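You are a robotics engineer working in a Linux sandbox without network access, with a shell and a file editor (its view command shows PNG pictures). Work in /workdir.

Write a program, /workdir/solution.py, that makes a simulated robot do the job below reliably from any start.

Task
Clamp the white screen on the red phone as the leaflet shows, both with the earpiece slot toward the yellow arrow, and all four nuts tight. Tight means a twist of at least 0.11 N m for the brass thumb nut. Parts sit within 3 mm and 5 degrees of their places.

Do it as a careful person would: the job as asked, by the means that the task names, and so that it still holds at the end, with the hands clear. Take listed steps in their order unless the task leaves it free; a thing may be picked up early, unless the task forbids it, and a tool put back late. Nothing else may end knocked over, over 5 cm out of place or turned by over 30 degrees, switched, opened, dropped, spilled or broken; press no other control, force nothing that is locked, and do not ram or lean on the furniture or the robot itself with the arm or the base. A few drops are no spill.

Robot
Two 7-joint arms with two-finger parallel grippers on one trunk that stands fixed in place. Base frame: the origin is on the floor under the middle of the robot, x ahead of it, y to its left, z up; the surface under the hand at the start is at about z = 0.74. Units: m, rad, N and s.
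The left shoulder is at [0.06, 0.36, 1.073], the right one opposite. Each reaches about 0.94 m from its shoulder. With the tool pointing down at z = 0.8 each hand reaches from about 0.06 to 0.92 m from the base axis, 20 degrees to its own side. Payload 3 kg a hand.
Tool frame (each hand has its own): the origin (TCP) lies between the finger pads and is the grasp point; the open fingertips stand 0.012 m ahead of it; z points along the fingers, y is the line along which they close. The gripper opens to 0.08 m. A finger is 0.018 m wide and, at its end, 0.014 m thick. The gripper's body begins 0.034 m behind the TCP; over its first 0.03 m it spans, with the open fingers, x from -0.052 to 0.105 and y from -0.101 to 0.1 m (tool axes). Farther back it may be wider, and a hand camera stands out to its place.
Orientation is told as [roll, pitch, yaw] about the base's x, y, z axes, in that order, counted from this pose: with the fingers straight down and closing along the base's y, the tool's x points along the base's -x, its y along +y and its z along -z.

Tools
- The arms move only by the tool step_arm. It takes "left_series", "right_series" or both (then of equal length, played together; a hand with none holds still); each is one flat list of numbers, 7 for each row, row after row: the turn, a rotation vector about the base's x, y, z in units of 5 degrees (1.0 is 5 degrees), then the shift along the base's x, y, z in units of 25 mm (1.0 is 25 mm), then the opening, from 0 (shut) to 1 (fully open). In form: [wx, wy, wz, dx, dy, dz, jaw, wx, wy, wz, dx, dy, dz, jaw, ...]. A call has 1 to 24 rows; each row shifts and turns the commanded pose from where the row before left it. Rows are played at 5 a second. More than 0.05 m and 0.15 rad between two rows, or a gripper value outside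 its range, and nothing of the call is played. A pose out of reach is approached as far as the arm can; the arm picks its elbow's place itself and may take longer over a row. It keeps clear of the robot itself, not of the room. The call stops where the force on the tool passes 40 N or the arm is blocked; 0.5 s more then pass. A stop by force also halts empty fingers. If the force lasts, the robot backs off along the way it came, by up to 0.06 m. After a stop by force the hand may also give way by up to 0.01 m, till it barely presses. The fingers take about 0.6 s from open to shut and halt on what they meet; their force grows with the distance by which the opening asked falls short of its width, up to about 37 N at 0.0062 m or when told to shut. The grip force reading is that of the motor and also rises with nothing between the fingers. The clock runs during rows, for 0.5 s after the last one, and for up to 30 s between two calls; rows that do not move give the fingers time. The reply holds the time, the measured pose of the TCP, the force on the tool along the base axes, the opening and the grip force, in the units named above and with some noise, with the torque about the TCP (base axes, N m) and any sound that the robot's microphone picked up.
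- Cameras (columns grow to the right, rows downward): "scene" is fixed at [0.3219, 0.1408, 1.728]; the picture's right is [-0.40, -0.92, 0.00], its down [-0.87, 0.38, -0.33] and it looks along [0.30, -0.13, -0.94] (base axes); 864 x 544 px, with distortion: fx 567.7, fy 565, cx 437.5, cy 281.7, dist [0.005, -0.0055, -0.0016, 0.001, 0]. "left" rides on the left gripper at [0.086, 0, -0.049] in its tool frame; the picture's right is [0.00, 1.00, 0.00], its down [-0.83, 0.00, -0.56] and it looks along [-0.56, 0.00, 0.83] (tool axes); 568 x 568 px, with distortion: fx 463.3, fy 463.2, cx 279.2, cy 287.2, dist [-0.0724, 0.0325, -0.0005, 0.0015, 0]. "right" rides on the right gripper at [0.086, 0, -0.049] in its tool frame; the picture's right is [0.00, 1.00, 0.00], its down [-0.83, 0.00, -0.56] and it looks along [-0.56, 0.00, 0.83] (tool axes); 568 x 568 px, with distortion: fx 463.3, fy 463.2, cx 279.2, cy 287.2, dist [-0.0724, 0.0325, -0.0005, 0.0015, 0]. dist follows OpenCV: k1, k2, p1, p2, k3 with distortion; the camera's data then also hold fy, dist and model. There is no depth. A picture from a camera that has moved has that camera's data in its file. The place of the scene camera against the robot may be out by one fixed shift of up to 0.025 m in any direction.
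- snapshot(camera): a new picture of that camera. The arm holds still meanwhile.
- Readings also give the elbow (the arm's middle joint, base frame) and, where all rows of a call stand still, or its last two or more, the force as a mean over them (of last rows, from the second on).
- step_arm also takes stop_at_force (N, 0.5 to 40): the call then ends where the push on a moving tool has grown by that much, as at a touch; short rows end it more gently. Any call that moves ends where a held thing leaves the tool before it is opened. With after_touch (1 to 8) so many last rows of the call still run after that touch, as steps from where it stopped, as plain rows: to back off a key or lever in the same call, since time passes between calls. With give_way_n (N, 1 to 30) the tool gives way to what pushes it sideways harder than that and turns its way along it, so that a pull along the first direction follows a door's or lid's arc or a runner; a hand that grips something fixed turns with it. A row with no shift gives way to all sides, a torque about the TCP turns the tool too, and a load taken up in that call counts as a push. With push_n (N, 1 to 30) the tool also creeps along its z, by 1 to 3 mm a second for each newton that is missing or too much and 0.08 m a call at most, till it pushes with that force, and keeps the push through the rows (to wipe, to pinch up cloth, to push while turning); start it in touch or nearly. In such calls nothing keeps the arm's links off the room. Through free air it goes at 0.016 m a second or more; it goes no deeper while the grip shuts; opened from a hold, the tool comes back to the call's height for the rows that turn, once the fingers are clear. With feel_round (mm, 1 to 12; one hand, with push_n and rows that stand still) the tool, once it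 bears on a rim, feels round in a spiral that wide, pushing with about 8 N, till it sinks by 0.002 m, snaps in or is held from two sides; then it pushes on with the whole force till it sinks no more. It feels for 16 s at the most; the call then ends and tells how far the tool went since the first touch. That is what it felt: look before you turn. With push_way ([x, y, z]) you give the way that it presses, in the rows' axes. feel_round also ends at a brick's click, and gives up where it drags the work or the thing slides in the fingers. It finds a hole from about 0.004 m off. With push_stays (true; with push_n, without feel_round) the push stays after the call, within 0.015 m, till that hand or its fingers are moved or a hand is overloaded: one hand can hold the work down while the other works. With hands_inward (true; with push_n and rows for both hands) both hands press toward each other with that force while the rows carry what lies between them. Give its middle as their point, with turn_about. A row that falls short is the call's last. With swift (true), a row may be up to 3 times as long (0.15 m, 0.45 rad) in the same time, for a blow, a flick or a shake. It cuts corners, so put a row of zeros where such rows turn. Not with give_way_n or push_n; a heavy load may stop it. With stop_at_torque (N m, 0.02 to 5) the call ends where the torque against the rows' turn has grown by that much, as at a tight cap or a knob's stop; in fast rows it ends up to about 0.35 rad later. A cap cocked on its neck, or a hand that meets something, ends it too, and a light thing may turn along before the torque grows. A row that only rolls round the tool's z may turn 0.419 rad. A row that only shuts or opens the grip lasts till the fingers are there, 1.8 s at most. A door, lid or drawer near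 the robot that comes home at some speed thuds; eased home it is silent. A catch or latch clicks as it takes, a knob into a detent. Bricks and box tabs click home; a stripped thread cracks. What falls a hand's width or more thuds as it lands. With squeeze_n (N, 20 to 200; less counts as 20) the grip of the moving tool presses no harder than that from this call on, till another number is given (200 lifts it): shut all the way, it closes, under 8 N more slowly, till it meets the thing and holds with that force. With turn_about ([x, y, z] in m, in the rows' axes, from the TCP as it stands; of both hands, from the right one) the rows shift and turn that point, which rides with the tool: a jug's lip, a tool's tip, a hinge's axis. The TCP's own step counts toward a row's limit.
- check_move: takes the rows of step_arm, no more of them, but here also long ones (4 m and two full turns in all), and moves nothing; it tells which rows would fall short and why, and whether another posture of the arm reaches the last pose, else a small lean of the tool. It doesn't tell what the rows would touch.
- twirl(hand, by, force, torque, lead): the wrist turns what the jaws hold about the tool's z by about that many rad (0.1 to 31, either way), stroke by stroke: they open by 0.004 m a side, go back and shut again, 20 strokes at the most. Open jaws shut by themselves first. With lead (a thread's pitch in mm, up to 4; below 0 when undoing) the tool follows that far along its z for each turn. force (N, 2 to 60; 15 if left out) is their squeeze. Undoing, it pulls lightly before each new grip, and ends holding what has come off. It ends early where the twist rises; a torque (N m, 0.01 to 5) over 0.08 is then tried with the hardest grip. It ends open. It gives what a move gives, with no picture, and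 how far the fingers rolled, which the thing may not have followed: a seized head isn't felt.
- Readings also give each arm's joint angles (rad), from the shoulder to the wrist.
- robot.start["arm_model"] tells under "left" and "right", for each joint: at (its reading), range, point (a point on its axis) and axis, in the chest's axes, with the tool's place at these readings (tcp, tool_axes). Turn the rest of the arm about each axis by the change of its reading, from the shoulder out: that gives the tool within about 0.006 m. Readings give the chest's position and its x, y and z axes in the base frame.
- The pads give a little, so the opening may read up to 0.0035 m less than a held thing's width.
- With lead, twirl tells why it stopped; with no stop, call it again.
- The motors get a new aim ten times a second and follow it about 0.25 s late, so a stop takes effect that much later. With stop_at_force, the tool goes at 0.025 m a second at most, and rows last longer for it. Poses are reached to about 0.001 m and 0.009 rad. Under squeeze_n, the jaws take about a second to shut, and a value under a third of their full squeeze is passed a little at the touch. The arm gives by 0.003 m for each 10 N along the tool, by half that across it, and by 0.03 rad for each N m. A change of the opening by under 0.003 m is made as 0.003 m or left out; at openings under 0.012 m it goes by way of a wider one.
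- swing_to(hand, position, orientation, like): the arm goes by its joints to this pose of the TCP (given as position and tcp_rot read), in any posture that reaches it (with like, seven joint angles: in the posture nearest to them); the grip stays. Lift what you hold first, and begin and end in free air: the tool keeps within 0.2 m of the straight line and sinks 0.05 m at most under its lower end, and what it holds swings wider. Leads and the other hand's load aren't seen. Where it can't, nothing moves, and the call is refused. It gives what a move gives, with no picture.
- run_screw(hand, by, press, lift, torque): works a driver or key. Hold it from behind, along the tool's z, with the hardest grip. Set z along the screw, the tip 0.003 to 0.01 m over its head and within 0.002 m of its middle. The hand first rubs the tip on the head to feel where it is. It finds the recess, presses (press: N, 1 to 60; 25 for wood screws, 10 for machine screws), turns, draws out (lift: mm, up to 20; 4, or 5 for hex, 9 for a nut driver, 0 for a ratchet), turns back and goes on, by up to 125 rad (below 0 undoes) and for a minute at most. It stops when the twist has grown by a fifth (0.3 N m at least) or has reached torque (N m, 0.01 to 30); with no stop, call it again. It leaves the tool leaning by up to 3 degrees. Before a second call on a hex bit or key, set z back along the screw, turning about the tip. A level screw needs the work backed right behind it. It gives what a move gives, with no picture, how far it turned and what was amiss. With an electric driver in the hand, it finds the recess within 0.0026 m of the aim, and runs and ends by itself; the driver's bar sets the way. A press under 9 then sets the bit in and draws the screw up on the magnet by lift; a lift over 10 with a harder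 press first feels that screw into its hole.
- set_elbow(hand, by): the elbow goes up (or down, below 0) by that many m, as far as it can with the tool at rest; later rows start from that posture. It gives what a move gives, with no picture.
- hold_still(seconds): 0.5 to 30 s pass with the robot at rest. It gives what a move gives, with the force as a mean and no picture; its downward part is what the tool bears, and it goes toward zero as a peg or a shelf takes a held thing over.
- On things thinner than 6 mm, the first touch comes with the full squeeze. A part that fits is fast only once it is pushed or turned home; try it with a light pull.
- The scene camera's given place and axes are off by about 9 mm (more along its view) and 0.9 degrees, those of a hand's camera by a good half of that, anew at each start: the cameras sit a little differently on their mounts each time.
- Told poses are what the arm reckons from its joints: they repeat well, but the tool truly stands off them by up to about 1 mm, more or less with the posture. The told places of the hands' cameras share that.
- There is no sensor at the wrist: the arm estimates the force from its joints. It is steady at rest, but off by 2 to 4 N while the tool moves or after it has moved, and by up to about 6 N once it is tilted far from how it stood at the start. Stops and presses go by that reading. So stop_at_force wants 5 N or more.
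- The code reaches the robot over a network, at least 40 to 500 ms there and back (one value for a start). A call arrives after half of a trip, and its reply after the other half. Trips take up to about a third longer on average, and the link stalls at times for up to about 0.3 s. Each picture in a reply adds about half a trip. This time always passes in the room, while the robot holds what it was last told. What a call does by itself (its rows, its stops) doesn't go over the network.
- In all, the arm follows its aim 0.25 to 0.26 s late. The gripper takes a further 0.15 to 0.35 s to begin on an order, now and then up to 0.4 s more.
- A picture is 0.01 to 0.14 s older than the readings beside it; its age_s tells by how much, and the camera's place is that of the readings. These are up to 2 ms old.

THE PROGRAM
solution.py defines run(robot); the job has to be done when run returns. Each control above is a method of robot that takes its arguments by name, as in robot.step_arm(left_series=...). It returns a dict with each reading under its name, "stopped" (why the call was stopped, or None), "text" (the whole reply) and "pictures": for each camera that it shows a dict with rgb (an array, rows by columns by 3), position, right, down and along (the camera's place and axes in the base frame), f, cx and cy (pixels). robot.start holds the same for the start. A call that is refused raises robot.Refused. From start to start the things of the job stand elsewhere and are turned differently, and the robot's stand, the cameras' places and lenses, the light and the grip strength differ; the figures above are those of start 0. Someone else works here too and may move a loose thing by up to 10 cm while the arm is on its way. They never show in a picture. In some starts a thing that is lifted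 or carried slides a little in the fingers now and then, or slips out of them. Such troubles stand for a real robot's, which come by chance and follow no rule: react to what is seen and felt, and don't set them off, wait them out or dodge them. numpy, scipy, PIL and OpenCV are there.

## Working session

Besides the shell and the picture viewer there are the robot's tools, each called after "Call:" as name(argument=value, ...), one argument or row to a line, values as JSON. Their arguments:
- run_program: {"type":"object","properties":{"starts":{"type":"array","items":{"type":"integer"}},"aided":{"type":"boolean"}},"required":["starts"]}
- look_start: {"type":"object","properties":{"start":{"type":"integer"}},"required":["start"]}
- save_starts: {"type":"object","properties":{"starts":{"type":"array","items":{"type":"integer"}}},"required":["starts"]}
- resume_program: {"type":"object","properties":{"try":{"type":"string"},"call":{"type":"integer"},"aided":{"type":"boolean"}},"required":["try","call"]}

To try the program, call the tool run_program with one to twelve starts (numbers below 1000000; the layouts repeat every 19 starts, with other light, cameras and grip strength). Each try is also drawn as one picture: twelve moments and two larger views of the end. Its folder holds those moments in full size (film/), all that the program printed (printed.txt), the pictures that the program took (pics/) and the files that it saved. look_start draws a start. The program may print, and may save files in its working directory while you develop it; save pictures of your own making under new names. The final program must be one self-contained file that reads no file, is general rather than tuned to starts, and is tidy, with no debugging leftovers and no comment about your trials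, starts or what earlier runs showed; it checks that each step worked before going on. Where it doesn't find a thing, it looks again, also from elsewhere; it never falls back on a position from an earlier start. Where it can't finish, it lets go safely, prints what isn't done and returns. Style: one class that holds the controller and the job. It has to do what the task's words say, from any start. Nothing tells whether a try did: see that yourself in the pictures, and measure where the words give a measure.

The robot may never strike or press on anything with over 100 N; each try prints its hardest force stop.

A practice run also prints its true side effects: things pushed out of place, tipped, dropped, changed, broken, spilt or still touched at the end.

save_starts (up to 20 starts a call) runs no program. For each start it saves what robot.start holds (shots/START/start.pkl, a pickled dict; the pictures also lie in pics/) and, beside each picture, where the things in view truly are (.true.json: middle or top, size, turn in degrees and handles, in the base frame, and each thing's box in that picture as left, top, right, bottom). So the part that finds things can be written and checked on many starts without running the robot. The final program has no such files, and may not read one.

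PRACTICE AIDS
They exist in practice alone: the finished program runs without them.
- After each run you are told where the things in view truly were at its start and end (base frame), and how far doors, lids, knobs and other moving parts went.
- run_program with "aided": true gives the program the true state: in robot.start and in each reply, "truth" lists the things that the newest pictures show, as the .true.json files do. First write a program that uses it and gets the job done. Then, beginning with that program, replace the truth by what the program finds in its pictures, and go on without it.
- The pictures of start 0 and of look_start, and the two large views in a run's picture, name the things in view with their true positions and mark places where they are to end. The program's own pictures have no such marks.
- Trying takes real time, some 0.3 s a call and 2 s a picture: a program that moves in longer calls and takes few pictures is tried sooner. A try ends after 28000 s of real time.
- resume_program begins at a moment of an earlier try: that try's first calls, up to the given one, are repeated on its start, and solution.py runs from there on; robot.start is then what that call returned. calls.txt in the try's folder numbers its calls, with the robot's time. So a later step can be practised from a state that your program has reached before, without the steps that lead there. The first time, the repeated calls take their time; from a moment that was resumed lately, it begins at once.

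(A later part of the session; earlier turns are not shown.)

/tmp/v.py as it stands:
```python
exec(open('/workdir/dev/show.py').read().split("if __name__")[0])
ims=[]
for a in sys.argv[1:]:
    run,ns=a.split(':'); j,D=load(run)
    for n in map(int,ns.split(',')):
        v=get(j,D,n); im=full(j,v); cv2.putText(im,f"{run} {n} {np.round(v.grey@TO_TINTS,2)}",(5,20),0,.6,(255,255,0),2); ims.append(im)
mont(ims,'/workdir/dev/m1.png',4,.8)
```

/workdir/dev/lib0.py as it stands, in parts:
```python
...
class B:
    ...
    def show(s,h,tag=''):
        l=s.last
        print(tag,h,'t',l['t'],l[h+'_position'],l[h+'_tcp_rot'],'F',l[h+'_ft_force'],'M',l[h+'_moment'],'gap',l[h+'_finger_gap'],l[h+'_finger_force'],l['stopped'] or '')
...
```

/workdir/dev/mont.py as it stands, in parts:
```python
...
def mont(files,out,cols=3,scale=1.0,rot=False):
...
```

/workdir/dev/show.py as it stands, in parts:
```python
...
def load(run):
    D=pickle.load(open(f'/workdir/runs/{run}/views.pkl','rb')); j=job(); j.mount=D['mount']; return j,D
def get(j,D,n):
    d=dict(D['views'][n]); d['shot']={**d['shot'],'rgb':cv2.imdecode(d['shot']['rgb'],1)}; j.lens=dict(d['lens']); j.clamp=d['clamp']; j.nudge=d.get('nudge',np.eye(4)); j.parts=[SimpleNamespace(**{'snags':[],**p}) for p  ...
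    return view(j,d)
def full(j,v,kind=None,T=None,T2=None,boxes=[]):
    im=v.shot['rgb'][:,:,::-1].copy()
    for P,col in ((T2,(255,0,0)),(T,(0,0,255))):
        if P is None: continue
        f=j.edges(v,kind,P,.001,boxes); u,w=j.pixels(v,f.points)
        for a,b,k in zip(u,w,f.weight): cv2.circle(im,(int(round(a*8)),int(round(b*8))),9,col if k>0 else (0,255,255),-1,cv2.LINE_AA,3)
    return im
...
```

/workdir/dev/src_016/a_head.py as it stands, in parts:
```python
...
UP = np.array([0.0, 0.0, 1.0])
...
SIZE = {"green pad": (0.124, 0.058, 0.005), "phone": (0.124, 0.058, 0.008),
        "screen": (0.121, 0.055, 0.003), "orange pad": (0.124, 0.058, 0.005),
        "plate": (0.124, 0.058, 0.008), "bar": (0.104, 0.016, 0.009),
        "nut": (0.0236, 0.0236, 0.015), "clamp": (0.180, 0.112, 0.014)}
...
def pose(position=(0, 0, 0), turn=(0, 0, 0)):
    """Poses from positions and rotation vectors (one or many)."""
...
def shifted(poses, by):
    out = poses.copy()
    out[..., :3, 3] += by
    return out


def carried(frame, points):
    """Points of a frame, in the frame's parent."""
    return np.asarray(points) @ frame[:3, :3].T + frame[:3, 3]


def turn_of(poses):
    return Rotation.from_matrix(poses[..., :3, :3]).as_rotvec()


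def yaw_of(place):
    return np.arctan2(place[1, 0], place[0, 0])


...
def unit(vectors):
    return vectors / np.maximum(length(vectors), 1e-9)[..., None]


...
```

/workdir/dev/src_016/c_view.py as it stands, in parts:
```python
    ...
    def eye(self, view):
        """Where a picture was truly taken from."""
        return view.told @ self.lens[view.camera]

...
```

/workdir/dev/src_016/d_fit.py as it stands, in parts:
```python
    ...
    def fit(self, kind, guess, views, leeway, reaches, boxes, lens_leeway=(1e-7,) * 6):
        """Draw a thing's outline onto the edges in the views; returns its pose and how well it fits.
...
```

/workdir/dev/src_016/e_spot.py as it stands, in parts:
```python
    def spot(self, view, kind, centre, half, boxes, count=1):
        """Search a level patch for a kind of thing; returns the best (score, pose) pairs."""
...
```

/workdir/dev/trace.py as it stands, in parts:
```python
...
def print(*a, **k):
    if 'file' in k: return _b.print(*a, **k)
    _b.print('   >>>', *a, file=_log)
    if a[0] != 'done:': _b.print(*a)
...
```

```bash
cd /workdir; export OMP_NUM_THREADS=1; cat > /tmp/c27.py <<'E'
exec(open('/workdir/dev/show.py').read().split("if __name__")[0])
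j,D=load('016_start27'); ims=[]
for n in range(len(D['views'])):
    v=get(j,D,n); print(n,v.camera,None if j.clamp is None else (j.clamp[:3,3],np.degrees(yaw_of(j.clamp))), j.lens['right'][:3,3])
    im=full(j,v,'clamp',j.clamp) if j.clamp is not None else full(j,v)
    ims.append(im[:544,:568] if n else cv2.resize(im,(568,358)))
mont(ims,'/workdir/dev/m1.png',3,.8)
E
python3 /tmp/c27.py
```

```text
0 scene None [0. 0. 0.]
1 right (array([ 0.6651, -0.0363,  0.746 ]), np.float64(-89.87697803308107)) [0. 0. 0.]
2 right (array([ 0.6651, -0.0363,  0.746 ]), np.float64(-89.87697803308107)) [-0.  0.  0.]
3 right (array([ 0.6753, -0.0376,  0.746 ]), np.float64(-90.05963336742772)) [0. 0. 0.]
4 right (array([ 0.6753, -0.0376,  0.746 ]), np.float64(-90.05963336742772)) [0. 0. 0.]
5 right (array([ 0.6753, -0.0376,  0.746 ]), np.float64(-90.05963336742772)) [0. 0. 0.]
6 right (array([ 0.6753, -0.0376,  0.746 ]), np.float64(-90.05963336742772)) [-0.0054 -0.0008 -0.0039]
7 right (array([ 0.6753, -0.0376,  0.746 ]), np.float64(-90.05963336742772)) [-0.0062 -0.0024 -0.0037]
8 right (array([ 0.6753, -0.0376,  0.746 ]), np.float64(-90.05963336742772)) [ 0.0018 -0.0044 -0.004 ]
```

View /workdir/dev/m1.png

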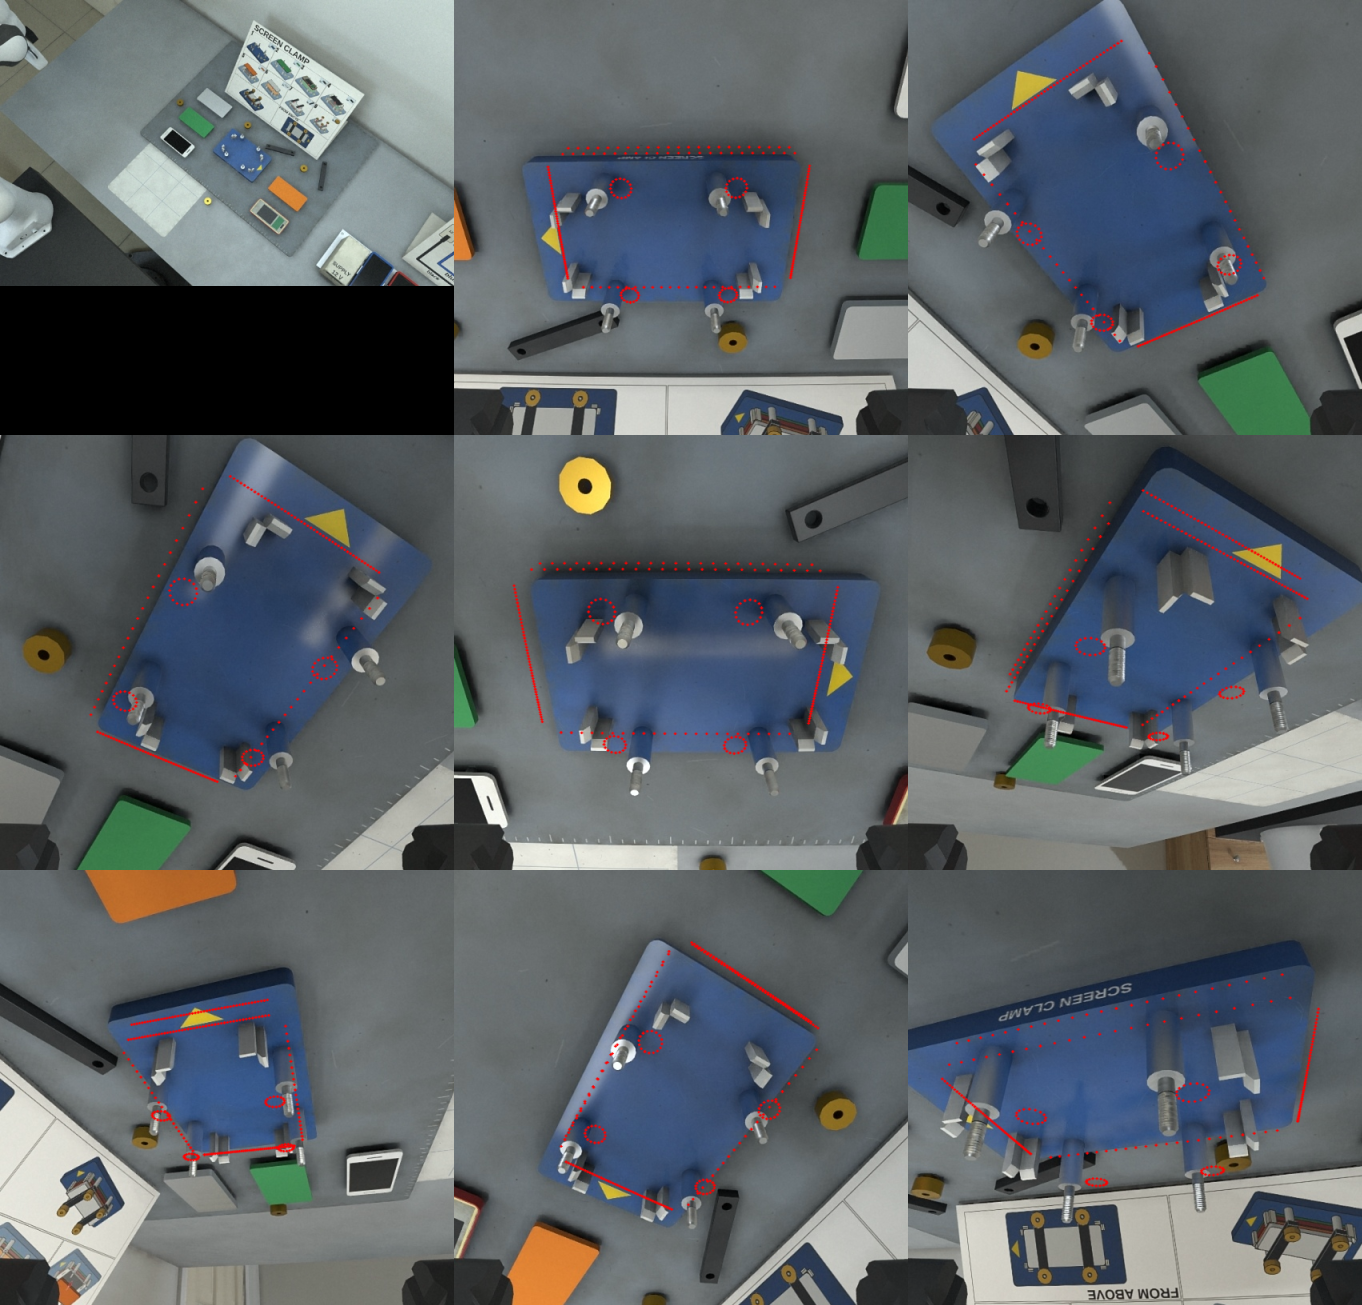

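```bash
cd /workdir; export OMP_NUM_THREADS=1; cat > /tmp/c27.py <<'E'
exec(open('/workdir/dev/show.py').read().split("if __name__")[0])
j,D=load('016_start27'); ims=[]
for n in range(1,len(D['views'])):
    v=get(j,D,n); j.lens['right']=np.eye(4)
    c=carried(j.clamp,(0,0,.014))
    for sc,place in j.spot(v,'clamp',c,(.16,.16),[],2):
        place = place @ pose(-SIZE["clamp"][2] * UP, np.pi * (place[:3, 1] @ place[:3, 3] < 0) * UP)
        sight = unit(place[:3, 3] - j.eye(v)[:3, 3])
        fits=[j.fit("clamp", shifted(place, depth * sight), [v], (1e-4, 1e-4, 0.1, 0.01, 0.01, 0.01),(0.008, 0.006, 0.004, 0.003, 0.002, 0.002), []) for depth in (-0.014, 0, 0.014)]
        print(n,round(sc,2),place[:3,3],round(np.degrees(yaw_of(place))),[(np.round(p[:3,3],3).tolist(),round(s,2)) for p,s in fits])
E
python3 /tmp/c27.py
```

```text
1 0.59 [ 0.6731 -0.0403  0.746 ] -90 [([0.671, -0.042, 0.746], np.float64(0.27)), ([0.674, -0.04, 0.741], np.float64(0.26)), ([0.675, -0.039, 0.739], np.float64(0.21))]
1 0.22 [ 0.7351 -0.0443  0.746 ] -38 [([0.722, -0.044, 0.76], np.float64(0.12)), ([0.725, -0.045, 0.755], np.float64(0.14)), ([0.74, -0.045, 0.743], np.float64(0.1))]
2 0.64 [ 0.6711 -0.0383  0.746 ] -90 [([0.665, -0.049, 0.758], np.float64(0.31)), ([0.675, -0.038, 0.745], np.float64(0.33)), ([0.675, -0.038, 0.745], np.float64(0.33))]
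2 0.24 [0.8231 0.1217 0.746 ] -90 [([0.815, 0.11, 0.756], np.float64(0.13)), ([0.822, 0.118, 0.747], np.float64(0.12)), ([0.833, 0.133, 0.739], np.float64(0.13))]
3 0.61 [ 0.6673 -0.0396  0.746 ] -90 [([0.67, -0.046, 0.753], np.float64(0.27)), ([0.669, -0.04, 0.745], np.float64(0.3)), ([0.669, -0.04, 0.745], np.float64(0.3))]
3 0.2 [ 0.6053 -0.0236  0.746 ] -165 [([0.618, -0.037, 0.767], np.float64(0.11)), ([0.605, -0.027, 0.749], np.float64(0.07)), ([0.605, -0.019, 0.739], np.float64(0.09))]
4 0.51 [ 0.6693 -0.0456  0.746 ] -90 [([0.672, -0.049, 0.752], np.float64(0.28)), ([0.666, -0.046, 0.744], np.float64(0.3)), ([0.666, -0.046, 0.744], np.float64(0.29))]
4 0.23 [ 0.6073 -0.0836  0.746 ] -98 [([0.61, -0.083, 0.755], np.float64(0.1)), ([0.606, -0.082, 0.746], np.float64(0.1)), ([0.603, -0.081, 0.74], np.float64(0.1))]
5 0.54 [ 0.6693 -0.0396  0.746 ] -90 [([0.673, -0.056, 0.756], np.float64(0.43)), ([0.666, -0.041, 0.748], np.float64(0.26)), ([0.664, -0.03, 0.743], np.float64(0.31))]
5 0.27 [ 0.6073 -0.0496  0.746 ] -53 [([0.622, -0.063, 0.761], np.float64(0.17)), ([0.617, -0.063, 0.757], np.float64(0.17)), ([0.603, -0.038, 0.74], np.float64(0.08))]
6 0.58 [ 0.6633 -0.0616  0.746 ] -90 [([0.664, -0.072, 0.759], np.float64(0.24)), ([0.663, -0.051, 0.745], np.float64(0.39)), ([0.663, -0.043, 0.736], np.float64(0.37))]
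6 0.23 [0.8333 0.1204 0.746 ] -83 [([0.824, 0.109, 0.752], np.float64(0.12)), ([0.829, 0.116, 0.748], np.float64(0.13)), ([0.839, 0.128, 0.741], np.float64(0.11))]
7 0.69 [ 0.6773 -0.0456  0.746 ] -90 [([0.674, -0.047, 0.755], np.float64(0.36)), ([0.682, -0.049, 0.741], np.float64(0.36)), ([0.682, -0.049, 0.741], np.float64(0.36))]
7 0.2 [ 0.7393 -0.0676  0.746 ] -172 [([0.725, -0.061, 0.764], np.float64(0.31)), ([0.729, -0.06, 0.76], np.float64(0.24)), ([0.741, -0.069, 0.747], np.float64(0.21))]
8 0.55 [ 0.6553 -0.0396  0.746 ] -90 [([0.653, -0.043, 0.751], np.float64(0.24)), ([0.656, -0.041, 0.746], np.float64(0.22)), ([0.673, -0.038, 0.739], np.float64(0.29))]
8 0.33 [ 0.7173 -0.0376  0.746 ] -83 [([0.71, -0.042, 0.751], np.float64(0.23)), ([0.714, -0.04, 0.746], np.float64(0.22)), ([0.726, -0.037, 0.738], np.float64(0.24))]
```

```bash
cd /workdir; export OMP_NUM_THREADS=1; cat > /tmp/c27.py <<'E'
exec(open('/workdir/dev/show.py').read().split("if __name__")[0])
j,D=load('016_start27'); ims=[]
V=[get(j,D,n) for n in range(1,9)]
j.hand='right'
for start in ((.669,-.05),(.675,-.0376),(.665,-.036)):
  for dz in (0,-.008,.008):
    j.lens['right']=pose((0,0,dz)); j.clamp=pose((*start,.746),-np.pi/2*UP)
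    f,s=j.fit("clamp", j.clamp, V, (1e-5, 1e-5, 0.05, 0.01, 0.01, 1e-6),(0.014, 0.012, 0.009, 0.006, 0.004, 0.003, 0.002, 0.001, 0.001), [],(0.02, 0.02, 0.02, 0.008, 0.008, 0.008))
    print(start,dz,f[:3,3],round(s,2),j.lens['right'][:3,3]*1000,np.degrees(turn_of(j.lens['right'])))
    if start==(.669,-.05) and dz==.008: ims=[full(j,v,'clamp',f) for v in V]
mont(ims,'/workdir/dev/m1.png',4,.7)
E
python3 /tmp/c27.py; grep -h calibrate runs/01[456]_*/trace.txt | cut -c1-150
```

```text
(0.669, -0.05) 0 [ 0.6696 -0.0507  0.746 ] 0.62 [-0.7013 -1.0366 16.8407] [ 0.7327 -0.4682 -0.0009]
(0.669, -0.05) -0.008 [ 0.6696 -0.0507  0.746 ] 0.62 [-0.7005 -1.0368 16.8402] [ 0.7326 -0.4684 -0.0007]
(0.669, -0.05) 0.008 [ 0.6696 -0.0507  0.746 ] 0.62 [-0.6998 -1.0371 16.8402] [ 0.7325 -0.4686 -0.0002]
(0.675, -0.0376) 0 [ 0.6721 -0.0435  0.746 ] 0.27 [-7.228  -4.2326 -3.9071] [ 0.1278  1.0271 -1.039 ]
(0.675, -0.0376) -0.008 [ 0.6722 -0.0435  0.746 ] 0.27 [-7.0718 -4.3997 -3.8141] [ 0.0976  0.9989 -1.0529]
(0.675, -0.0376) 0.008 [ 0.6703 -0.0447  0.746 ] 0.24 [ 3.5838  2.0536 -1.4656] [ 1.4102 -1.0048 -2.302 ]
(0.665, -0.036) 0 [ 0.6666 -0.0444  0.746 ] 0.26 [ 0.6256  4.3874 -1.589 ] [ 1.7941 -0.4055 -3.1078]
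(0.665, -0.036) -0.008 [ 0.6665 -0.0443  0.746 ] 0.25 [-0.9237  6.2158 -1.5512] [ 2.1641 -0.0867 -3.0047]
(0.665, -0.036) 0.008 [ 0.6666 -0.0445  0.746 ] 0.25 [ 0.3543  3.7988 -1.4352] [ 1.6797 -0.3664 -2.9672]
   28.4    calibrate -> right [770.2, 151.2, 748.8] yaw-90.3  lens [-3.9  1.4 -1.1]
   55.1    calibrate -> left [767.8, 150.0, 760.7] yaw-90.5  lens [-1.6 12.2 -8.4]
   26.3    calibrate -> right [669.0, 51.5, 745.9] yaw-90.0  lens [-1.3  1.3  4.4]
   51.6    calibrate -> left [668.8, 48.8, 746.7] yaw-90.2  lens [ 2.2 -3.8 -5.3]
   34.0    calibrate -> right [768.8, 99.1, 746.7] yaw-90.3  lens [ 3.  -1.2  1.5]
   63.7    calibrate -> left [768.4, 100.4, 745.5] yaw-90.0  lens [2.3 4.5 0.8]
   26.4    calibrate -> right [668.2, 49.7, 745.8] yaw-89.7  lens [ 1.2 -2.6  7.7]
   52.3    calibrate -> left [669.7, 50.6, 745.0] yaw-90.1  lens [-1.8 -2.9 -3.5]
   28.1    calibrate -> right [669.7, 0.8, 745.9] yaw-89.7  lens [1.1 0.5 4.8]
   56.3    calibrate -> left [669.4, -0.3, 745.9] yaw-90.2  lens [ 1.9  3.4 -0.9]
   27.0    calibrate -> right [669.8, -49.3, 745.5] yaw-89.4  lens [ 3.5  2.7 -2. ]
   55.0    calibrate -> left [668.7, -50.7, 745.5] yaw-90.0  lens [ 4.7  2.4 -0.6]
   38.0    calibrate -> left [767.8, 150.0, 744.8] yaw-90.1  lens [-2.8  4.7  5.4]
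   67.8    calibrate -> right [769.8, 151.4, 744.8] yaw-90.6  lens [-2.1 -2.1  1.2]
   37.2    calibrate -> left [668.6, 0.2, 745.9] yaw-90.0  lens [ 0.3 -0.5 -8.1]
   73.9    calibrate -> right [669.1, -0.1, 745.1] yaw-89.7  lens [-2.6  3.7 -5.8]
   42.1    calibrate -> right [669.0, -51.8, 745.5] yaw-90.0  lens [  0.9  -0.7 -13.9]
   80.3    calibrate -> left [668.7, -50.0, 746.3] yaw-89.6  lens [ 1.4 -3.9  4.1]
   36.0    calibrate -> left [668.8, 48.8, 746.2] yaw-89.9  lens [ 1.2 -3.8 -4.9]
   71.9    calibrate -> right [669.1, 51.5, 746.2] yaw-90.0  lens [-1.5  1.8  4. ]
   38.0    calibrate -> left [669.8, 49.9, 747.6] yaw-89.4  lens [-3.5  7.9  0.8]
   75.5    calibrate -> right [669.8, 50.0, 745.7] yaw-89.8  lens [-4.2  2.9 -0.4]
   36.8    calibrate -> left [668.6, 49.3, 746.1] yaw-90.0  lens [  1.2   2.  -13.7]
   72.6    calibrate -> right [669.9, 50.2, 746.3] yaw-89.7  lens [-0.7 -0.5 -1. ]
   44.7    calibrate -> left [768.7, 100.5, 745.8] yaw-89.8  lens [2.  4.4 0.3]
   77.4    calibrate -> right [769.1, 99.2, 745.8] yaw-90.0  lens [ 2.1 -2.1  2.3]
   39.6    calibrate -> left [669.8, 50.8, 746.7] yaw-90.0  lens [-2. -2. -5.]
   78.4    calibrate -> right [668.4, 49.7, 745.9] yaw-90.0  lens [ 1.9 -3.1  7.5]
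   45.0    calibrate -> left [668.5, 99.8, 745.8] yaw-89.8  lens [-0.5 -2.2 -5.3]
   91.4    calibrate -> right [669.8, 100.1, 745.8] yaw-89.8  lens [-4.5 -5.3 -2.7]
   44.4    calibrate -> left [718.9, 0.3, 746.4] yaw-89.8  lens [-1.4 -0.5 -3.1]
   86.8    calibrate -> right [718.3, -0.4, 745.5] yaw-90.0  lens [ 0.  -3.2 -4.9]
   40.5    calibrate -> left [668.3, 0.4, 745.4] yaw-89.8  lens [-4.8 -2.3 13.4]
   80.3    calibrate -> right [669.6, 0.2, 746.3] yaw-89.8  lens [-3.5 -1.   6.7]
   40.5    calibrate -> right [669.7, -49.4, 745.8] yaw-89.9  lens [ 5.   3.  -2.2]
   79.9    calibrate -> left [668.6, -50.7, 745.6] yaw-90.1  lens [ 5.   3.2 -0.8]
   40.9    calibrate -> left [668.7, 0.0, 745.8] yaw-90.1  lens [2.2 5.  5.3]
   80.0    calibrate -> right [669.0, 0.9, 746.3] yaw-90.1  lens [ 3.6 -1.  -7.9]
   40.2    calibrate -> right [719.1, 1.0, 745.7] yaw-89.8  lens [-4.7 -0.1 -2.5]
   78.9    calibrate -> left [719.9, -0.4, 746.8] yaw-89.3  lens [ 2.5 -1.6 -5.4]
   46.3    calibrate -> left [668.3, -0.4, 745.8] yaw-90.0  lens [ 0.8 -6.6 16.6]
   83.3    calibrate -> right [669.6, -1.2, 746.1] yaw-90.0  lens [ 3.7 -2.4 -3.2]
   39.5    calibrate RAISED LookupError('the right camera gets no good view of the clamp') right tool [-18.3, -66.8, 115.1] yaw-105.0 z[0.1, 0.37, -0.
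   40.9    calibrate -> right [667.5, 0.6, 745.4] yaw-89.7  lens [-4.9  2.4  4.5]
   80.8    calibrate -> left [669.8, 0.7, 745.9] yaw-89.8  lens [-1.2 -3.1 14.6]
   44.6    calibrate -> left [668.6, 99.8, 745.9] yaw-90.1  lens [ 0.  -1.9 -5.5]
   91.0    calibrate -> right [669.8, 100.0, 745.9] yaw-90.1  lens [-4.  -5.4 -2.8]
   43.5    calibrate -> right [668.7, 0.4, 745.6] yaw-89.9  lens [ 1.1  1.9 -7.2]
   84.8    calibrate -> left [669.7, -0.3, 745.9] yaw-89.9  lens [-5.8  7.   4. ]
   37.7    calibrate -> left [669.1, 51.1, 745.9] yaw-90.1  lens [0.5 0.  3.3]
   75.0    calibrate -> right [668.3, 50.3, 745.9] yaw-89.9  lens [ 2.3 -5.2 16.7]
   38.5    calibrate -> left [669.4, 50.6, 746.4] yaw-89.5  lens [ 6.3 -0.3 -9.1]
   77.4    calibrate -> right [669.5, 50.4, 745.9] yaw-89.9  lens [ 3.  -1.4 10.1]
   38.1    calibrate -> left [770.3, 100.5, 746.7] yaw-89.6  lens [  1.5   1.2 -13.4]
   66.8    calibrate -> right [768.4, 100.7, 746.7] yaw-90.2  lens [ 3.5  4.1 -0.1]
   37.8    calibrate -> left [769.9, 149.5, 746.1] yaw-89.6  lens [ 1.  -0.5  1. ]
   63.8    calibrate -> right [768.9, 150.3, 746.1] yaw-89.6  lens [-1.3  1.9 -8.5]
   43.3    calibrate -> left [668.7, 50.2, 746.0] yaw-89.9  lens [-4.  -0.8 -0.6]
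   85.8    calibrate -> right [670.0, 48.2, 745.8] yaw-89.8  lens [ 2.4 -1.   0.6]
```

```bash
cd /workdir; for s in 3 26; do echo == $s; tail -n 22 runs/016_start$s/trace.txt | cut -c1-200; done; echo == 30; tail -n 42 runs/016_start30/trace.txt | cut -c1-200
```

```text
== 3
  748.8      lower -> -0.7 right tool [-36.2, -42.9, 73.3] yaw-89.9  gap 0.0227 F[0.8, -1.3, 0.5] TOUCH
  767.7      twirl -> (3, 0.06) (3.002, False) strokes 2 j7 1.56 right tool [-36.5, -43.4, 72.9] yaw-141.9  gap 0.0363 F[2.0, -0.1, 1.2] 
  768.9  advance ======== nut [1, 2, 3]
  778.7    locate -> nut [100.3, -109.5, 7.4] yaw91.2  sup 0.68 pics [80, 81] TRUE [100, -111, 7] yaw-158.0 tilt0
  778.7    carry_out nut right cost -0.22 take [100.3, -109.5, 16.4] yaw-7.5  gap 0.038 skew 0.00 goal [36.0, 42.0, 57.5] yaw90.0  seat 1
  784.9        fit pick nut moved [-0.4 -0.6 -0.1] [-0.  -0.  -0.2] sup 0.60 pic 82
  789.5        lower -> 0.2 right tool [98.9, -109.9, 16.6] yaw-7.5  gap 0.0381 F[1.1, -0.5, 2.1] 
  796.6        set_gap -> 0.000: gap 0.0222 force 35.2
  797.8      pick -> right tool [100.1, -110.9, 27.8] yaw-7.5  gap 0.0222 F[1.1, -0.4, -1.5]  hold [0.1, 0.0, 8.1] yaw180.0 
  803.7      DROPPED nut right tool [36.1, 8.7, 87.6] yaw-90.0  gap 0.0361 F[0.3, -0.4, 0.2] 
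  803.7    carry_out RAISED RuntimeError('the nut slipped out') right tool [36.1, 8.7, 87.6] yaw-90.0  gap 0.0361 F[0.3, -0.4, 0.2] 
  803.7  advance RAISED RuntimeError('the nut slipped out') right tool [36.1, 8.7, 87.6] yaw-90.0  gap 0.0361 F[0.3, -0.4, 0.2] 
   >>> the nut slipped out
  803.7  recover right tool [36.1, 8.7, 87.6] yaw-90.0  gap 0.0361 F[0.3, -0.4, 0.2] 
  805.2    set_gap -> 0.047: gap 0.0472 force 0.1
  813.9    locate -> nut [27.7, -110.4, 20.4] yaw90.2 z[-0.12, -0.02, 0.99] sup 0.54 pics [83, 84] TRUE [26, -111, 7] yaw126.0 tilt0
  824.6    locate -> nut [34.5, -115.3, 23.3] yaw89.9 z[-0.09, 0.11, 0.99] sup 0.44 pics [84, 85] TRUE [26, -111, 7] yaw126.0 tilt0
  843.4    locate -> nut [25.8, -113.5, 14.4] yaw17.2 z[0.65, 0.25, 0.71] sup 0.32 pics [85, 86] TRUE [26, -111, 7] yaw126.0 tilt0
  843.4    search nut
  890.1    search RAISED LookupError('the nut is not to be found') right tool [-224.1, -287.5, 258.8] yaw-74.6 z[0.03, -0.09, -1.0] gap 0.08 F[0.4, -0.3, 0.8] 
  890.1  recover RAISED LookupError('the nut is not to be found') right tool [-224.1, -287.5, 258.8] yaw-74.6 z[0.03, -0.09, -1.0] gap 0.08 F[0.4, -0.3, 0.8] 
   >>> stopped, since the nut is not to be found; not done: fitting the nuts, tightening the nuts
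== 26
  829.1        set_gap -> 0.033: gap 0.0326 force 0.1
  832.6  advance ======== nut [3]
  839.3    locate -> nut [24.9, -109.8, 7.3] yaw127.4  sup 0.68 pics [98, 99] TRUE [24, -109, 7] yaw-172.0 tilt0
  839.3    carry_out nut left cost 0.32 take [24.9, -109.8, 16.3] yaw-60.0  gap 0.038 skew 0.00 goal [-35.1, 41.6, 57.5] yaw89.9  seat 3
  846.1        fit pick nut moved [-0.3  0.3 -0. ] [ 0.  0. -0.] sup 0.60 pic 100
  849.9        lower -> -0.2 left tool [25.0, -109.9, 16.1] yaw-59.9  gap 0.0377 F[-1.9, -0.7, 1.9] 
  854.5        set_gap -> 0.000: gap 0.0217 force 27.0
  855.3      pick -> left tool [23.9, -109.7, 27.6] yaw-59.9  gap 0.0217 F[-0.1, -0.4, -1.1]  hold [0.0, 0.0, 8.9] yaw-179.9 
  859.2      DROPPED nut left tool [-36.1, 8.3, 88.2] yaw-90.4  gap 0.0357 F[-2.5, 1.4, 2.6] 
  859.2    carry_out RAISED RuntimeError('the nut slipped out') left tool [-36.1, 8.3, 88.2] yaw-90.4  gap 0.0357 F[-2.5, 1.4, 2.6] 
  859.2  advance RAISED RuntimeError('the nut slipped out') left tool [-36.1, 8.3, 88.2] yaw-90.4  gap 0.0357 F[-2.5, 1.4, 2.6] 
   >>> the nut slipped out
  859.2  recover left tool [-36.1, 8.3, 88.2] yaw-90.4  gap 0.0357 F[-2.5, 1.4, 2.6] 
  860.7    set_gap -> 0.047: gap 0.0467 force 0.0
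  867.6    locate -> nut [69.8, 149.7, 30.0] yaw89.7 z[-0.04, -0.59, -0.8] sup 0.57 pics [101, 102] TRUE [36, 43, 64] yaw-61.0 tilt0
  873.6    locate -> nut [76.6, 151.3, 32.6] yaw161.8 z[-0.97, 0.22, 0.07] sup 0.40 pics [102, 103] TRUE [36, 43, 64] yaw-61.0 tilt0
  883.4    locate -> nut [124.5, 148.3, 27.9] yaw125.4 z[-0.22, 0.58, 0.78] sup 0.33 pics [103, 104] TRUE [36, 43, 64] yaw-61.0 tilt0
  901.0    locate -> nut [123.5, 160.1, 17.6] yaw90.0 z[-0.02, 0.65, 0.76] sup 0.24 pics [104, 105] TRUE [36, 43, 64] yaw-61.0 tilt0
  901.0    search nut
  941.1    search RAISED LookupError('the nut is not to be found') right tool [-250.6, -292.1, 260.2] yaw-89.8 z[-0.0, -0.1, -1.0] gap 0.08 F[-1.3, -0.1, -0.6] 
  941.1  recover RAISED LookupError('the nut is not to be found') right tool [-250.6, -292.1, 260.2] yaw-89.8 z[-0.0, -0.1, -1.0] gap 0.08 F[-1.3, -0.1, -0.6] 
   >>> stopped, since the nut is not to be found; not done: fitting the nuts, tightening the nuts
== 30
 1278.4    carry_out nut right cost -0.25 take [100.9, -111.2, 16.4] yaw-22.5  gap 0.038 skew 0.00 goal [-37.0, 42.2, 57.5] yaw89.8  seat 3
 1282.1        fit pick nut moved [-0.2  0.3 -0.1] [-0.  -0.   0.1] sup 0.60 pic 142
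 1286.1        lower -> -0.4 right tool [100.7, -111.4, 16.0] yaw-22.5  gap 0.0377 F[-1.3, 0.3, 1.9] 
 1292.5        set_gap -> 0.000: gap 0.0223 force 43.0
 1293.5      pick -> right tool [101.4, -110.4, 28.7] yaw-22.5  gap 0.0223 F[-1.2, 0.6, 1.1]  hold [-0.3, -0.0, 9.9] yaw-180.0 
 1299.9    carry_out RAISED RuntimeError('the right arm fell short') right tool [-34.0, -25.8, 89.1] yaw-90.2  gap 0.0214 F[-1.4, 1.4, 1.7] 
 1299.9  advance RAISED RuntimeError('the right arm fell short') right tool [-34.0, -25.8, 89.1] yaw-90.2  gap 0.0214 F[-1.4, 1.4, 1.7] 
   >>> the right arm fell short
 1299.9  recover right tool [-34.0, -25.8, 89.1] yaw-90.2  gap 0.0214 F[-1.4, 1.4, 1.7] 
 1304.3      fit check_hold nut moved [-0.5  0.2 -1.1] [-0.  -1.2  0. ] sup 0.30 pic 143
 1304.3      fit check_hold nut moved [ 3.3  0.3 -0.9] [-0.  -1.1 -0. ] sup 0.31 pic 143
 1304.3      fit check_hold nut moved [ 2.4  0.3 -1.5] [-0.   0.9 -0. ] sup 0.31 pic 143
 1304.3      fit check_hold nut moved [ 0.   0.4 -1.2] [ 0.   0.3 -0. ] sup 0.34 pic 143
 1304.3      fit check_hold nut moved [-0.6  0.2 -0.2] [-0.   3.2  0. ] sup 0.60 pic 143
 1304.3    check_hold -> [3.3, -0.0, 9.6] yaw-180.0 z[-0.35, -0.0, -0.94]
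 1308.7    lower -> 0.2 right tool [99.2, -109.6, 17.8] yaw-30.1 z[-0.31, 0.17, -0.94] gap 0.0214 F[-1.2, 0.1, 4.4] 
 1308.7    let_go [99.0, -109.5, 7.7] yaw150.0 
 1310.3      set_gap -> 0.032: gap 0.0324 force 0.0
 1319.4      fit follow_clamp clamp moved [-0.   0.6 -0. ] [-0.  -0.  -0.4] sup 0.62 pic 144
 1319.4    follow_clamp -> [-1.1, 0.7, -0.0] yaw-0.6 
 1319.4  advance ======== nut [3]
 1326.2    locate -> nut [98.8, -109.7, 7.4] yaw89.3  sup 0.65 pics [146, 147] TRUE [99, -110, 7] yaw-142.0 tilt0
 1326.2    carry_out nut right cost -0.25 take [98.8, -109.7, 16.4] yaw-22.5  gap 0.038 skew 0.00 goal [-36.7, 43.1, 57.5] yaw89.4  seat 3
 1330.2        fit pick nut moved [-0.1  0.  -0.1] [-0.  -0.   0.1] sup 0.59 pic 148
 1334.2        lower -> -0.2 right tool [97.9, -109.7, 16.2] yaw-22.4  gap 0.038 F[-2.2, 0.2, 1.8] 
 1340.6        set_gap -> 0.000: gap 0.0216 force 43.1
 1341.6      pick -> right tool [98.6, -109.2, 28.4] yaw-22.7  gap 0.0216 F[-1.7, 2.0, 0.0]  hold [-0.5, 0.0, 8.8] yaw-179.9 
 1346.8      DROPPED nut right tool [-34.4, -24.9, 88.3] yaw-90.6  gap 0.0357 F[-1.0, 0.1, 1.5] 
 1346.8    carry_out RAISED RuntimeError('the nut slipped out') right tool [-34.4, -24.9, 88.3] yaw-90.6  gap 0.0357 F[-1.0, 0.1, 1.5] 
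 1346.8  advance RAISED RuntimeError('the nut slipped out') right tool [-34.4, -24.9, 88.3] yaw-90.6  gap 0.0357 F[-1.0, 0.1, 1.5] 
   >>> the nut slipped out
 1346.8  recover right tool [-34.4, -24.9, 88.3] yaw-90.6  gap 0.0357 F[-1.0, 0.1, 1.5] 
 1348.5    set_gap -> 0.047: gap 0.0467 force 0.0
   >>> the right arm fell short
 1358.7    set_gap -> 0.091: gap 0.0796 force 0.0
   >>> the right arm fell short
 1369.3    set_gap -> 0.091: gap 0.0796 force 0.1
   >>> the right arm fell short
 1378.9    set_gap -> 0.091: gap 0.0796 force 0.0
   >>> the right arm fell short
 1387.1  recover RAISED LookupError('the hand does not come free') right tool [-13.6, -25.3, 143.7] yaw-29.7 z[0.07, -0.04, -1.0] gap 0.0796 F[-0.9, 0.8, 0.8] 
   >>> stopped, since the hand does not come free; not done: fitting the nuts, tightening the nuts
```

```bash
cd /workdir; echo == 39; grep -n "" runs/016_start39/trace.txt | grep -v "^[0-9]*:  File\|^[0-9]*:    [a-z~^]" | tail -n 42 | cut -c1-220; echo == 37; grep -n -B8 -A3 "PLAY" runs/016_start37/trace.txt | cut -c1-230 | head -n 60
```

```text
== 39
199:  619.2    make_room bar
200:  619.2      slide [ -1. -60.   0.] follows True tool [-112.3, -32.0, 28.0] yaw178.9 
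201:  637.4        lower -> 0.4 left tool [-112.9, -31.3, 28.4] yaw179.0  gap 0.0042 F[-1.0, -0.5, 1.8] TOUCH
202:  641.8      slide -> left tool [-113.2, -90.7, 90.7] yaw178.9  gap 0.0042 F[-0.4, 1.4, 1.5] 
203:  641.8  advance ======== bar [1]
204:  648.9    locate -> bar [-112.6, -59.4, 7.7] yaw88.9 z[1.0, -0.02, 0.01] sup 0.54 pics [73, 74] TRUE [-114, -61, 8] yaw114.0 tilt90
205:  648.9    carry_out bar left cost 9.60 take [-113.4, -105.4, 23.1] yaw88.9 z[-0.01, -0.32, -0.95] gap 0.023 skew 0.01 goal [-75.0, -210.0, 3.0] yaw180.0 z[0.0, 0.95, 0.32] seat None
206:  667.8        fit pick bar moved [-0.4  0.  -1. ] [-0.   0.3 -0. ] sup 0.32 pic 75
207:  667.8      pick RAISED RuntimeError('the bar is no longer where it was') left tool [-113.1, -105.8, 98.0] yaw88.8 z[-0.01, -0.32, -0.95] gap 0.0231 F[-0.4, -0.1, 1.2] 
208:  667.8    carry_out RAISED RuntimeError('the bar is no longer where it was') left tool [-113.1, -105.8, 98.0] yaw88.8 z[-0.01, -0.32, -0.95] gap 0.0231 F[-0.4, -0.1, 1.2] 
209:  667.8  advance RAISED RuntimeError('the bar is no longer where it was') left tool [-113.1, -105.8, 98.0] yaw88.8 z[-0.01, -0.32, -0.95] gap 0.0231 F[-0.4, -0.1, 1.2] 
210:   >>> the bar is no longer where it was
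211:  667.8  recover left tool [-113.1, -105.8, 98.0] yaw88.8 z[-0.01, -0.32, -0.95] gap 0.0231 F[-0.4, -0.1, 1.2] 
212:  669.2    set_gap -> 0.034: gap 0.0342 force 0.0
213:  676.1      fit follow_clamp clamp moved [ 0.3  0.  -0. ] [-0.  0. -0.] sup 0.53 pic 76
214:  676.1    follow_clamp -> [0.0, 0.0, 0.0] yaw0.0 
215:  676.1  advance ======== bar [1]
216:  682.7    locate -> bar [-112.5, -59.4, 6.7] yaw89.2 z[1.0, -0.01, 0.02] sup 0.54 pics [78, 79] TRUE [-114, -61, 8] yaw114.0 tilt90
217:  682.7    carry_out bar left cost 9.91 take [-113.1, -105.4, 21.8] yaw89.2 z[-0.0, -0.32, -0.95] gap 0.023 skew 0.02 goal [-75.0, -210.0, 3.0] yaw180.0 z[0.0, 0.95, 0.32] seat None
218:  700.8        fit pick bar moved [-1.2  0.  -1.3] [-0.  -0.1 -0. ] sup 0.33 pic 80
219:  704.2        lower -> -0.3 left tool [-113.6, -106.8, 21.5] yaw89.2 z[0.0, -0.33, -0.94] gap 0.0231 F[-0.7, -0.2, 1.4] 
220:  706.7        set_gap -> 0.000: gap 0.0082 force 34.4
221:  707.5      pick -> left tool [-114.8, -106.9, 33.8] yaw88.8 z[-0.01, -0.33, -0.94] gap 0.0082 F[-0.8, 0.0, 0.7]  hold [48.5, 0.0, -1.1] yaw-0.3 z[0.0, 1.0, -0.0]
222:  713.0        fit check_hold bar moved [ 0.4 -1.2  0. ] [-0.  -0.1 -3.3] sup 0.37 pic 81
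223:  713.0        fit check_hold bar moved [0.  0.4 0.1] [-0.  -0.1 -3.8] sup 0.39 pic 81
224:  713.0        fit check_hold bar moved [ 0.7 -0.2  0.8] [ 0.  -0.1  2.8] sup 0.39 pic 81
225:  713.0        fit check_hold bar moved [ 0.6 -4.1 -1. ] [-0.  -0.1 -3.9] sup 0.50 pic 81
226:  713.0        fit check_hold bar moved [-1.2 -0.9 -1.1] [-0.   0.2 -1.4] sup 0.58 pic 81
227:  713.0        fit check_hold bar moved [-0.4 -2.1 -1.1] [-0.   0.2 -0.5] sup 0.61 pic 81
228:  713.0        fit check_hold bar moved [ 0.6 -3.4 -1.1] [-0.   0.1  0.7] sup 0.62 pic 81
229:  713.0      check_hold RAISED ValueError('cannot convert float NaN to integer') left tool [-29.8, -215.2, 56.9] yaw173.5 z[0.33, 0.3, -0.9] gap 0.0082 F[-0.8, 0.6, 0.2] 
230:  713.0    carry_out RAISED ValueError('cannot convert float NaN to integer') left tool [-29.8, -215.2, 56.9] yaw173.5 z[0.33, 0.3, -0.9] gap 0.0082 F[-0.8, 0.6, 0.2] 
231:  713.0  advance RAISED ValueError('cannot convert float NaN to integer') left tool [-29.8, -215.2, 56.9] yaw173.5 z[0.33, 0.3, -0.9] gap 0.0082 F[-0.8, 0.6, 0.2] 
232:Traceback (most recent call last):
235:         ~~~~~^^
244:             ~^^^^^^^^^^^^
250:             ~^^^^^^^^^^^^
259:             ~^^^^^^^^^^^^
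262:                ~~~~~~~~^^^^^^^^^^^^^^^^^^^^^^^^^^^^^^^^^^^^^^^^^^^^^^^^^^^^^^^^^^^^^^^^^^^^^
267:             ~~~~~~~~~~^^^^^^^^^^^^^^^^^^^^^^^^^^^^^^^^^
270:           ~~~^^^^^^^^^^^^^^^^^^^^^^^^^^
271:ValueError: cannot convert float NaN to integer
== 37
218-  773.7    carry_out bar right cost 2.35 take [105.5, -69.1, 14.6] yaw-89.8 z[-0.0, 0.17, -0.99] gap 0.030 skew 0.00 goal [36.0, 0.0, 47.5] yaw90.0  seat 1
219-  784.7        fit pick bar moved [-0.  -0.5 -0.1] [0.  0.1 0.1] sup 0.62 pic 86
220-  789.2        lower -> -1.7 right tool [105.5, -69.7, 12.9] yaw-89.5 z[0.0, 0.17, -0.99] gap 0.03 F[0.5, -0.7, 1.4] TOUCH
221-  793.5        set_gap -> 0.000: gap 0.0151 force 31.4
222-  794.3      pick -> right tool [106.8, -69.6, 24.8] yaw-89.9 z[0.0, 0.17, -0.99] gap 0.0151 F[0.2, -1.5, -0.2]  hold [-43.4, 0.0, 17.8] yaw179.8 z[-0.17, -0.0, -0.99]
223-  796.8        fit check_hold bar moved [3.4 0.7 0.3] [-0.  -0.2 -0.1] sup 0.62 pic 87
224-  796.8      check_hold -> [-46.8, 0.0, 18.1] yaw179.8 z[-0.17, -0.0, -0.99]
225-  803.4      lower -> 17.3 right tool [35.8, -48.9, 74.9] yaw-90.4 z[0.0, 0.17, -0.99] gap 0.0151 F[-0.2, -1.6, 0.8] TOUCH
226:  810.1      PLAY {'push_n': 6, 'feel_round': 3} stopped in row 3 (right hand): it sank and bears again, or is held from two sides; the commanded pose is now the measured one right tool [37.8, -44.7, 60.7] yaw-89.9 z[-0.0, 0.1
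227-  810.1      let_go [37.7, 4.5, 50.9] yaw90.3 
228-  811.9        set_gap -> 0.026: gap 0.0262 force 0.1
229-  814.2      fit seated bar moved [ 0.5  0.4 -0.2] [-0.  -0.1 -1. ] sup 0.64 pic 88
--
285-  945.9    carry_out nut left cost 0.65 take [78.2, -39.6, 30.4] yaw172.5  gap 0.038 skew 0.00 goal [-36.0, -42.0, 57.5] yaw90.0  seat 0
286-  952.4        fit pick nut moved [ 0.5 -0.4  0. ] [ 0. -0.  0.] sup 0.57 pic 113
287-  955.8        lower -> -0.2 left tool [78.4, -39.8, 30.2] yaw172.3  gap 0.0374 F[-1.9, -0.5, 1.5] 
288-  961.0        set_gap -> 0.000: gap 0.0216 force 31.7
289-  961.9      pick -> left tool [78.7, -40.4, 42.7] yaw172.8  gap 0.0216 F[-1.3, -0.9, -2.4]  hold [-0.6, 0.0, 9.3] yaw-179.7 
290-  968.2        fit check_hold nut moved [ 1.8 -0.2 -0.3] [-0. -0.  0.] sup 0.63 pic 114
291-  968.2      check_hold -> [-2.4, 0.0, 9.6] yaw-179.7 
292-  971.8      lower -> 4.1 left tool [-35.7, -44.3, 78.2] yaw-89.7  gap 0.0216 F[-0.4, 1.5, 0.3] TOUCH
293:  977.4      PLAY {'push_n': 6, 'feel_round': 3} stopped in row 3 (left hand): it sank and bears again, or is held from two sides; the commanded pose is now the measured one left tool [-36.6, -42.7, 73.1] yaw-89.6  gap 0.0216 
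294-  996.1      twirl -> (3, 0.06) (3.002, False) strokes 4 j7 -2.36 left tool [-36.7, -42.6, 72.6] yaw99.6  gap 0.0348 F[-0.9, -0.2, 0.3] 
295-  996.9  advance ======== nut [1, 2, 3]
296- 1004.4    locate -> nut [-39.9, -109.7, 8.3] yaw89.8 z[-0.04, -0.03, 1.0] sup 0.62 pics [115, 116] TRUE [-39, -111, 6] yaw37.0 tilt0
--
334- 1101.4    carry_out nut left cost -0.26 take [-74.8, -108.2, 16.3] yaw-157.5  gap 0.038 skew 0.00 goal [36.0, -42.0, 57.5] yaw90.0  seat 2
335- 1104.8        fit pick nut moved [-0.1  0.   0. ] [ 0. -0.  0.] sup 0.60 pic 128
336- 1108.0        lower -> -0.8 left tool [-75.4, -108.5, 15.5] yaw-157.5  gap 0.0377 F[-1.7, 0.6, 0.2] 
337- 1112.3        set_gap -> 0.000: gap 0.0216 force 31.8
338- 1113.1      pick -> left tool [-75.0, -107.9, 27.9] yaw-157.5  gap 0.0216 F[-1.9, 0.5, -2.9]  hold [0.0, -0.0, 9.1] yaw180.0 
339- 1117.8        fit check_hold nut moved [ 1.6 -0.2 -0.2] [ 0.  -0.1 -0. ] sup 0.64 pic 129
340- 1117.8      check_hold -> [-1.5, -0.0, 9.2] yaw180.0 
341- 1124.4      lower -> 4.2 left tool [35.7, -43.2, 77.9] yaw-90.0  gap 0.0216 F[0.1, 0.2, -1.4] TOUCH
342: 1129.7      PLAY {'push_n': 6, 'feel_round': 3} stopped in row 3 (left hand): it sank and bears again, or is held from two sides; the commanded pose is now the measured one left tool [35.7, -47.8, 72.6] yaw-90.0  gap 0.0216 F
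343- 1140.3      twirl -> (3, 0.06) (3.002, False) strokes 2 j7 -2.374 left tool [35.6, -49.1, 72.0] yaw98.1  gap 0.0348 F[-1.2, 0.7, -1.0] 
344- 1141.0  advance ======== nut [3]
345- 1141.0    carry_out nut left cost 2.20 take [16.8, -70.5, 22.5] yaw90.0 z[0.0, 0.61, -0.79] gap 0.038 skew 0.00 goal [0.0, -110.0, 7.5] yaw-60.0  seat None
346- 1145.4        fit pick nut moved [-0.6 -2.6  0. ] [-0. -0. -0.] sup 0.58 pic 130
347: 1146.5        PLAY {} stopped in row 2 (left hand): the force on the tool passed its limit at 40 N (the readings are from after the stop); the commanded pose is now the measured one left tool [15.6, -72.0, 76.9] yaw90.2 z[0.0
348- 1146.5      pick RAISED RuntimeError('the left arm stopped: stopped in row 2 (left hand): the force on the tool passed its limit at 40 N (the readings are from after the stop); the commanded pose is now the measured one') lef
349- 1146.5    carry_out RAISED RuntimeError('the left arm stopped: stopped in row 2 (left hand): the force on the tool passed its limit at 40 N (the readings are from after the stop); the commanded pose is now the measured one') 
350- 1146.5  advance RAISED RuntimeError('the left arm stopped: stopped in row 2 (left hand): the force on the tool passed its limit at 40 N (the readings are from after the stop); the commanded pose is now the measured one') left
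--
352- 1146.5  recover left tool [15.6, -72.0, 76.9] yaw90.2 z[0.01, 0.61, -0.79] gap 0.0379 F[-2.9, 0.5, 0.0] the force on the tool passed its limit at 40 N (the readings are from after the stop)
353- 1147.7    set_gap -> 0.049: gap 0.0487 force 0.1
354- 1154.0      fit follow_clamp clamp moved [ 1.9 -3.9 -0. ] [-0.   0.  -2.4] sup 0.52 pic 131
355- 1154.0    follow_clamp -> [1.9, -3.9, -0.0] yaw-2.4 
356- 1154.0  advance ======== nut [3]
357- 1159.6    locate -> nut [16.2, -72.1, 8.0] yaw89.2 z[-0.04, 0.0, 1.0] sup 0.65 pics [133, 134] TRUE [16, -73, 6] yaw26.0 tilt0
358- 1159.6    carry_out nut left cost 3.09 take [16.2, -72.1, 22.5] yaw90.0 z[0.0, 0.61, -0.79] gap 0.038 skew 0.00 goal [0.0, -110.0, 7.5] yaw-60.0  seat None
359- 1167.7        fit pick nut moved [ 0.1 -1.   0. ] [-0.   0.   0.2] sup 0.62 pic 135
360: 1168.8        PLAY {} stopped in row 2 (left hand): the force on the tool passed its limit at 40 N (the readings are from after the stop); the commanded pose is now the measured one left tool [18.8, -72.9, 76.1] yaw90.1 z[0.0
361- 1168.8      pick RAISED RuntimeError('the left arm stopped: stopped in row 2 (left hand): the force on the tool passed its limit at 40 N (the readings are from after the stop); the commanded pose is now the measured one') lef
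362- 1168.8    carry_out RAISED RuntimeError('the left arm stopped: stopped in row 2 (left hand): the force on the tool passed its limit at 40 N (the readings are from after the stop); the commanded pose is now the measured one') 
363- 1168.8  advance RAISED RuntimeError('the left arm stopped: stopped in row 2 (left hand): the force on the tool passed its limit at 40 N (the readings are from after the stop); the commanded pose is now the measured one') left
--
365- 1168.8  recover left tool [18.8, -72.9, 76.1] yaw90.1 z[0.0, 0.61, -0.79] gap 0.0377 F[-0.5, -0.3, 0.8] the force on the tool passed its limit at 40 N (the readings are from after the stop)
366- 1170.2    set_gap -> 0.049: gap 0.0487 force 0.1
367- 1176.3      fit follow_clamp clamp moved [-0.2  0.1 -0. ] [-0.   0.   0.1] sup 0.51 pic 136
```

```bash
cd /workdir; export OMP_NUM_THREADS=1; python3 /tmp/v.py 016_start26:101,102,103 016_start3:83,84,85 016_start39:75,81; tail -n 12 runs/016_start30/calls.txt | cut -c1-250; ls runs/016_start30/pics | tail -n 4
```

```text
708 1376.5 s step_arm
709 1377.7 s step_arm
710 1378.9 s step_arm
711 1379.9 s step_arm
712 1381.2 s step_arm
713 1382.6 s step_arm
714 1382.9 s snapshot
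715 1385.1 s step_arm
716 1386.1 s step_arm
717 1387.1 s step_arm
718 1390.5 s step_arm
719 1393.3 s step_arm
765_right.json
765_right.png
773_right.json
773_right.png
```

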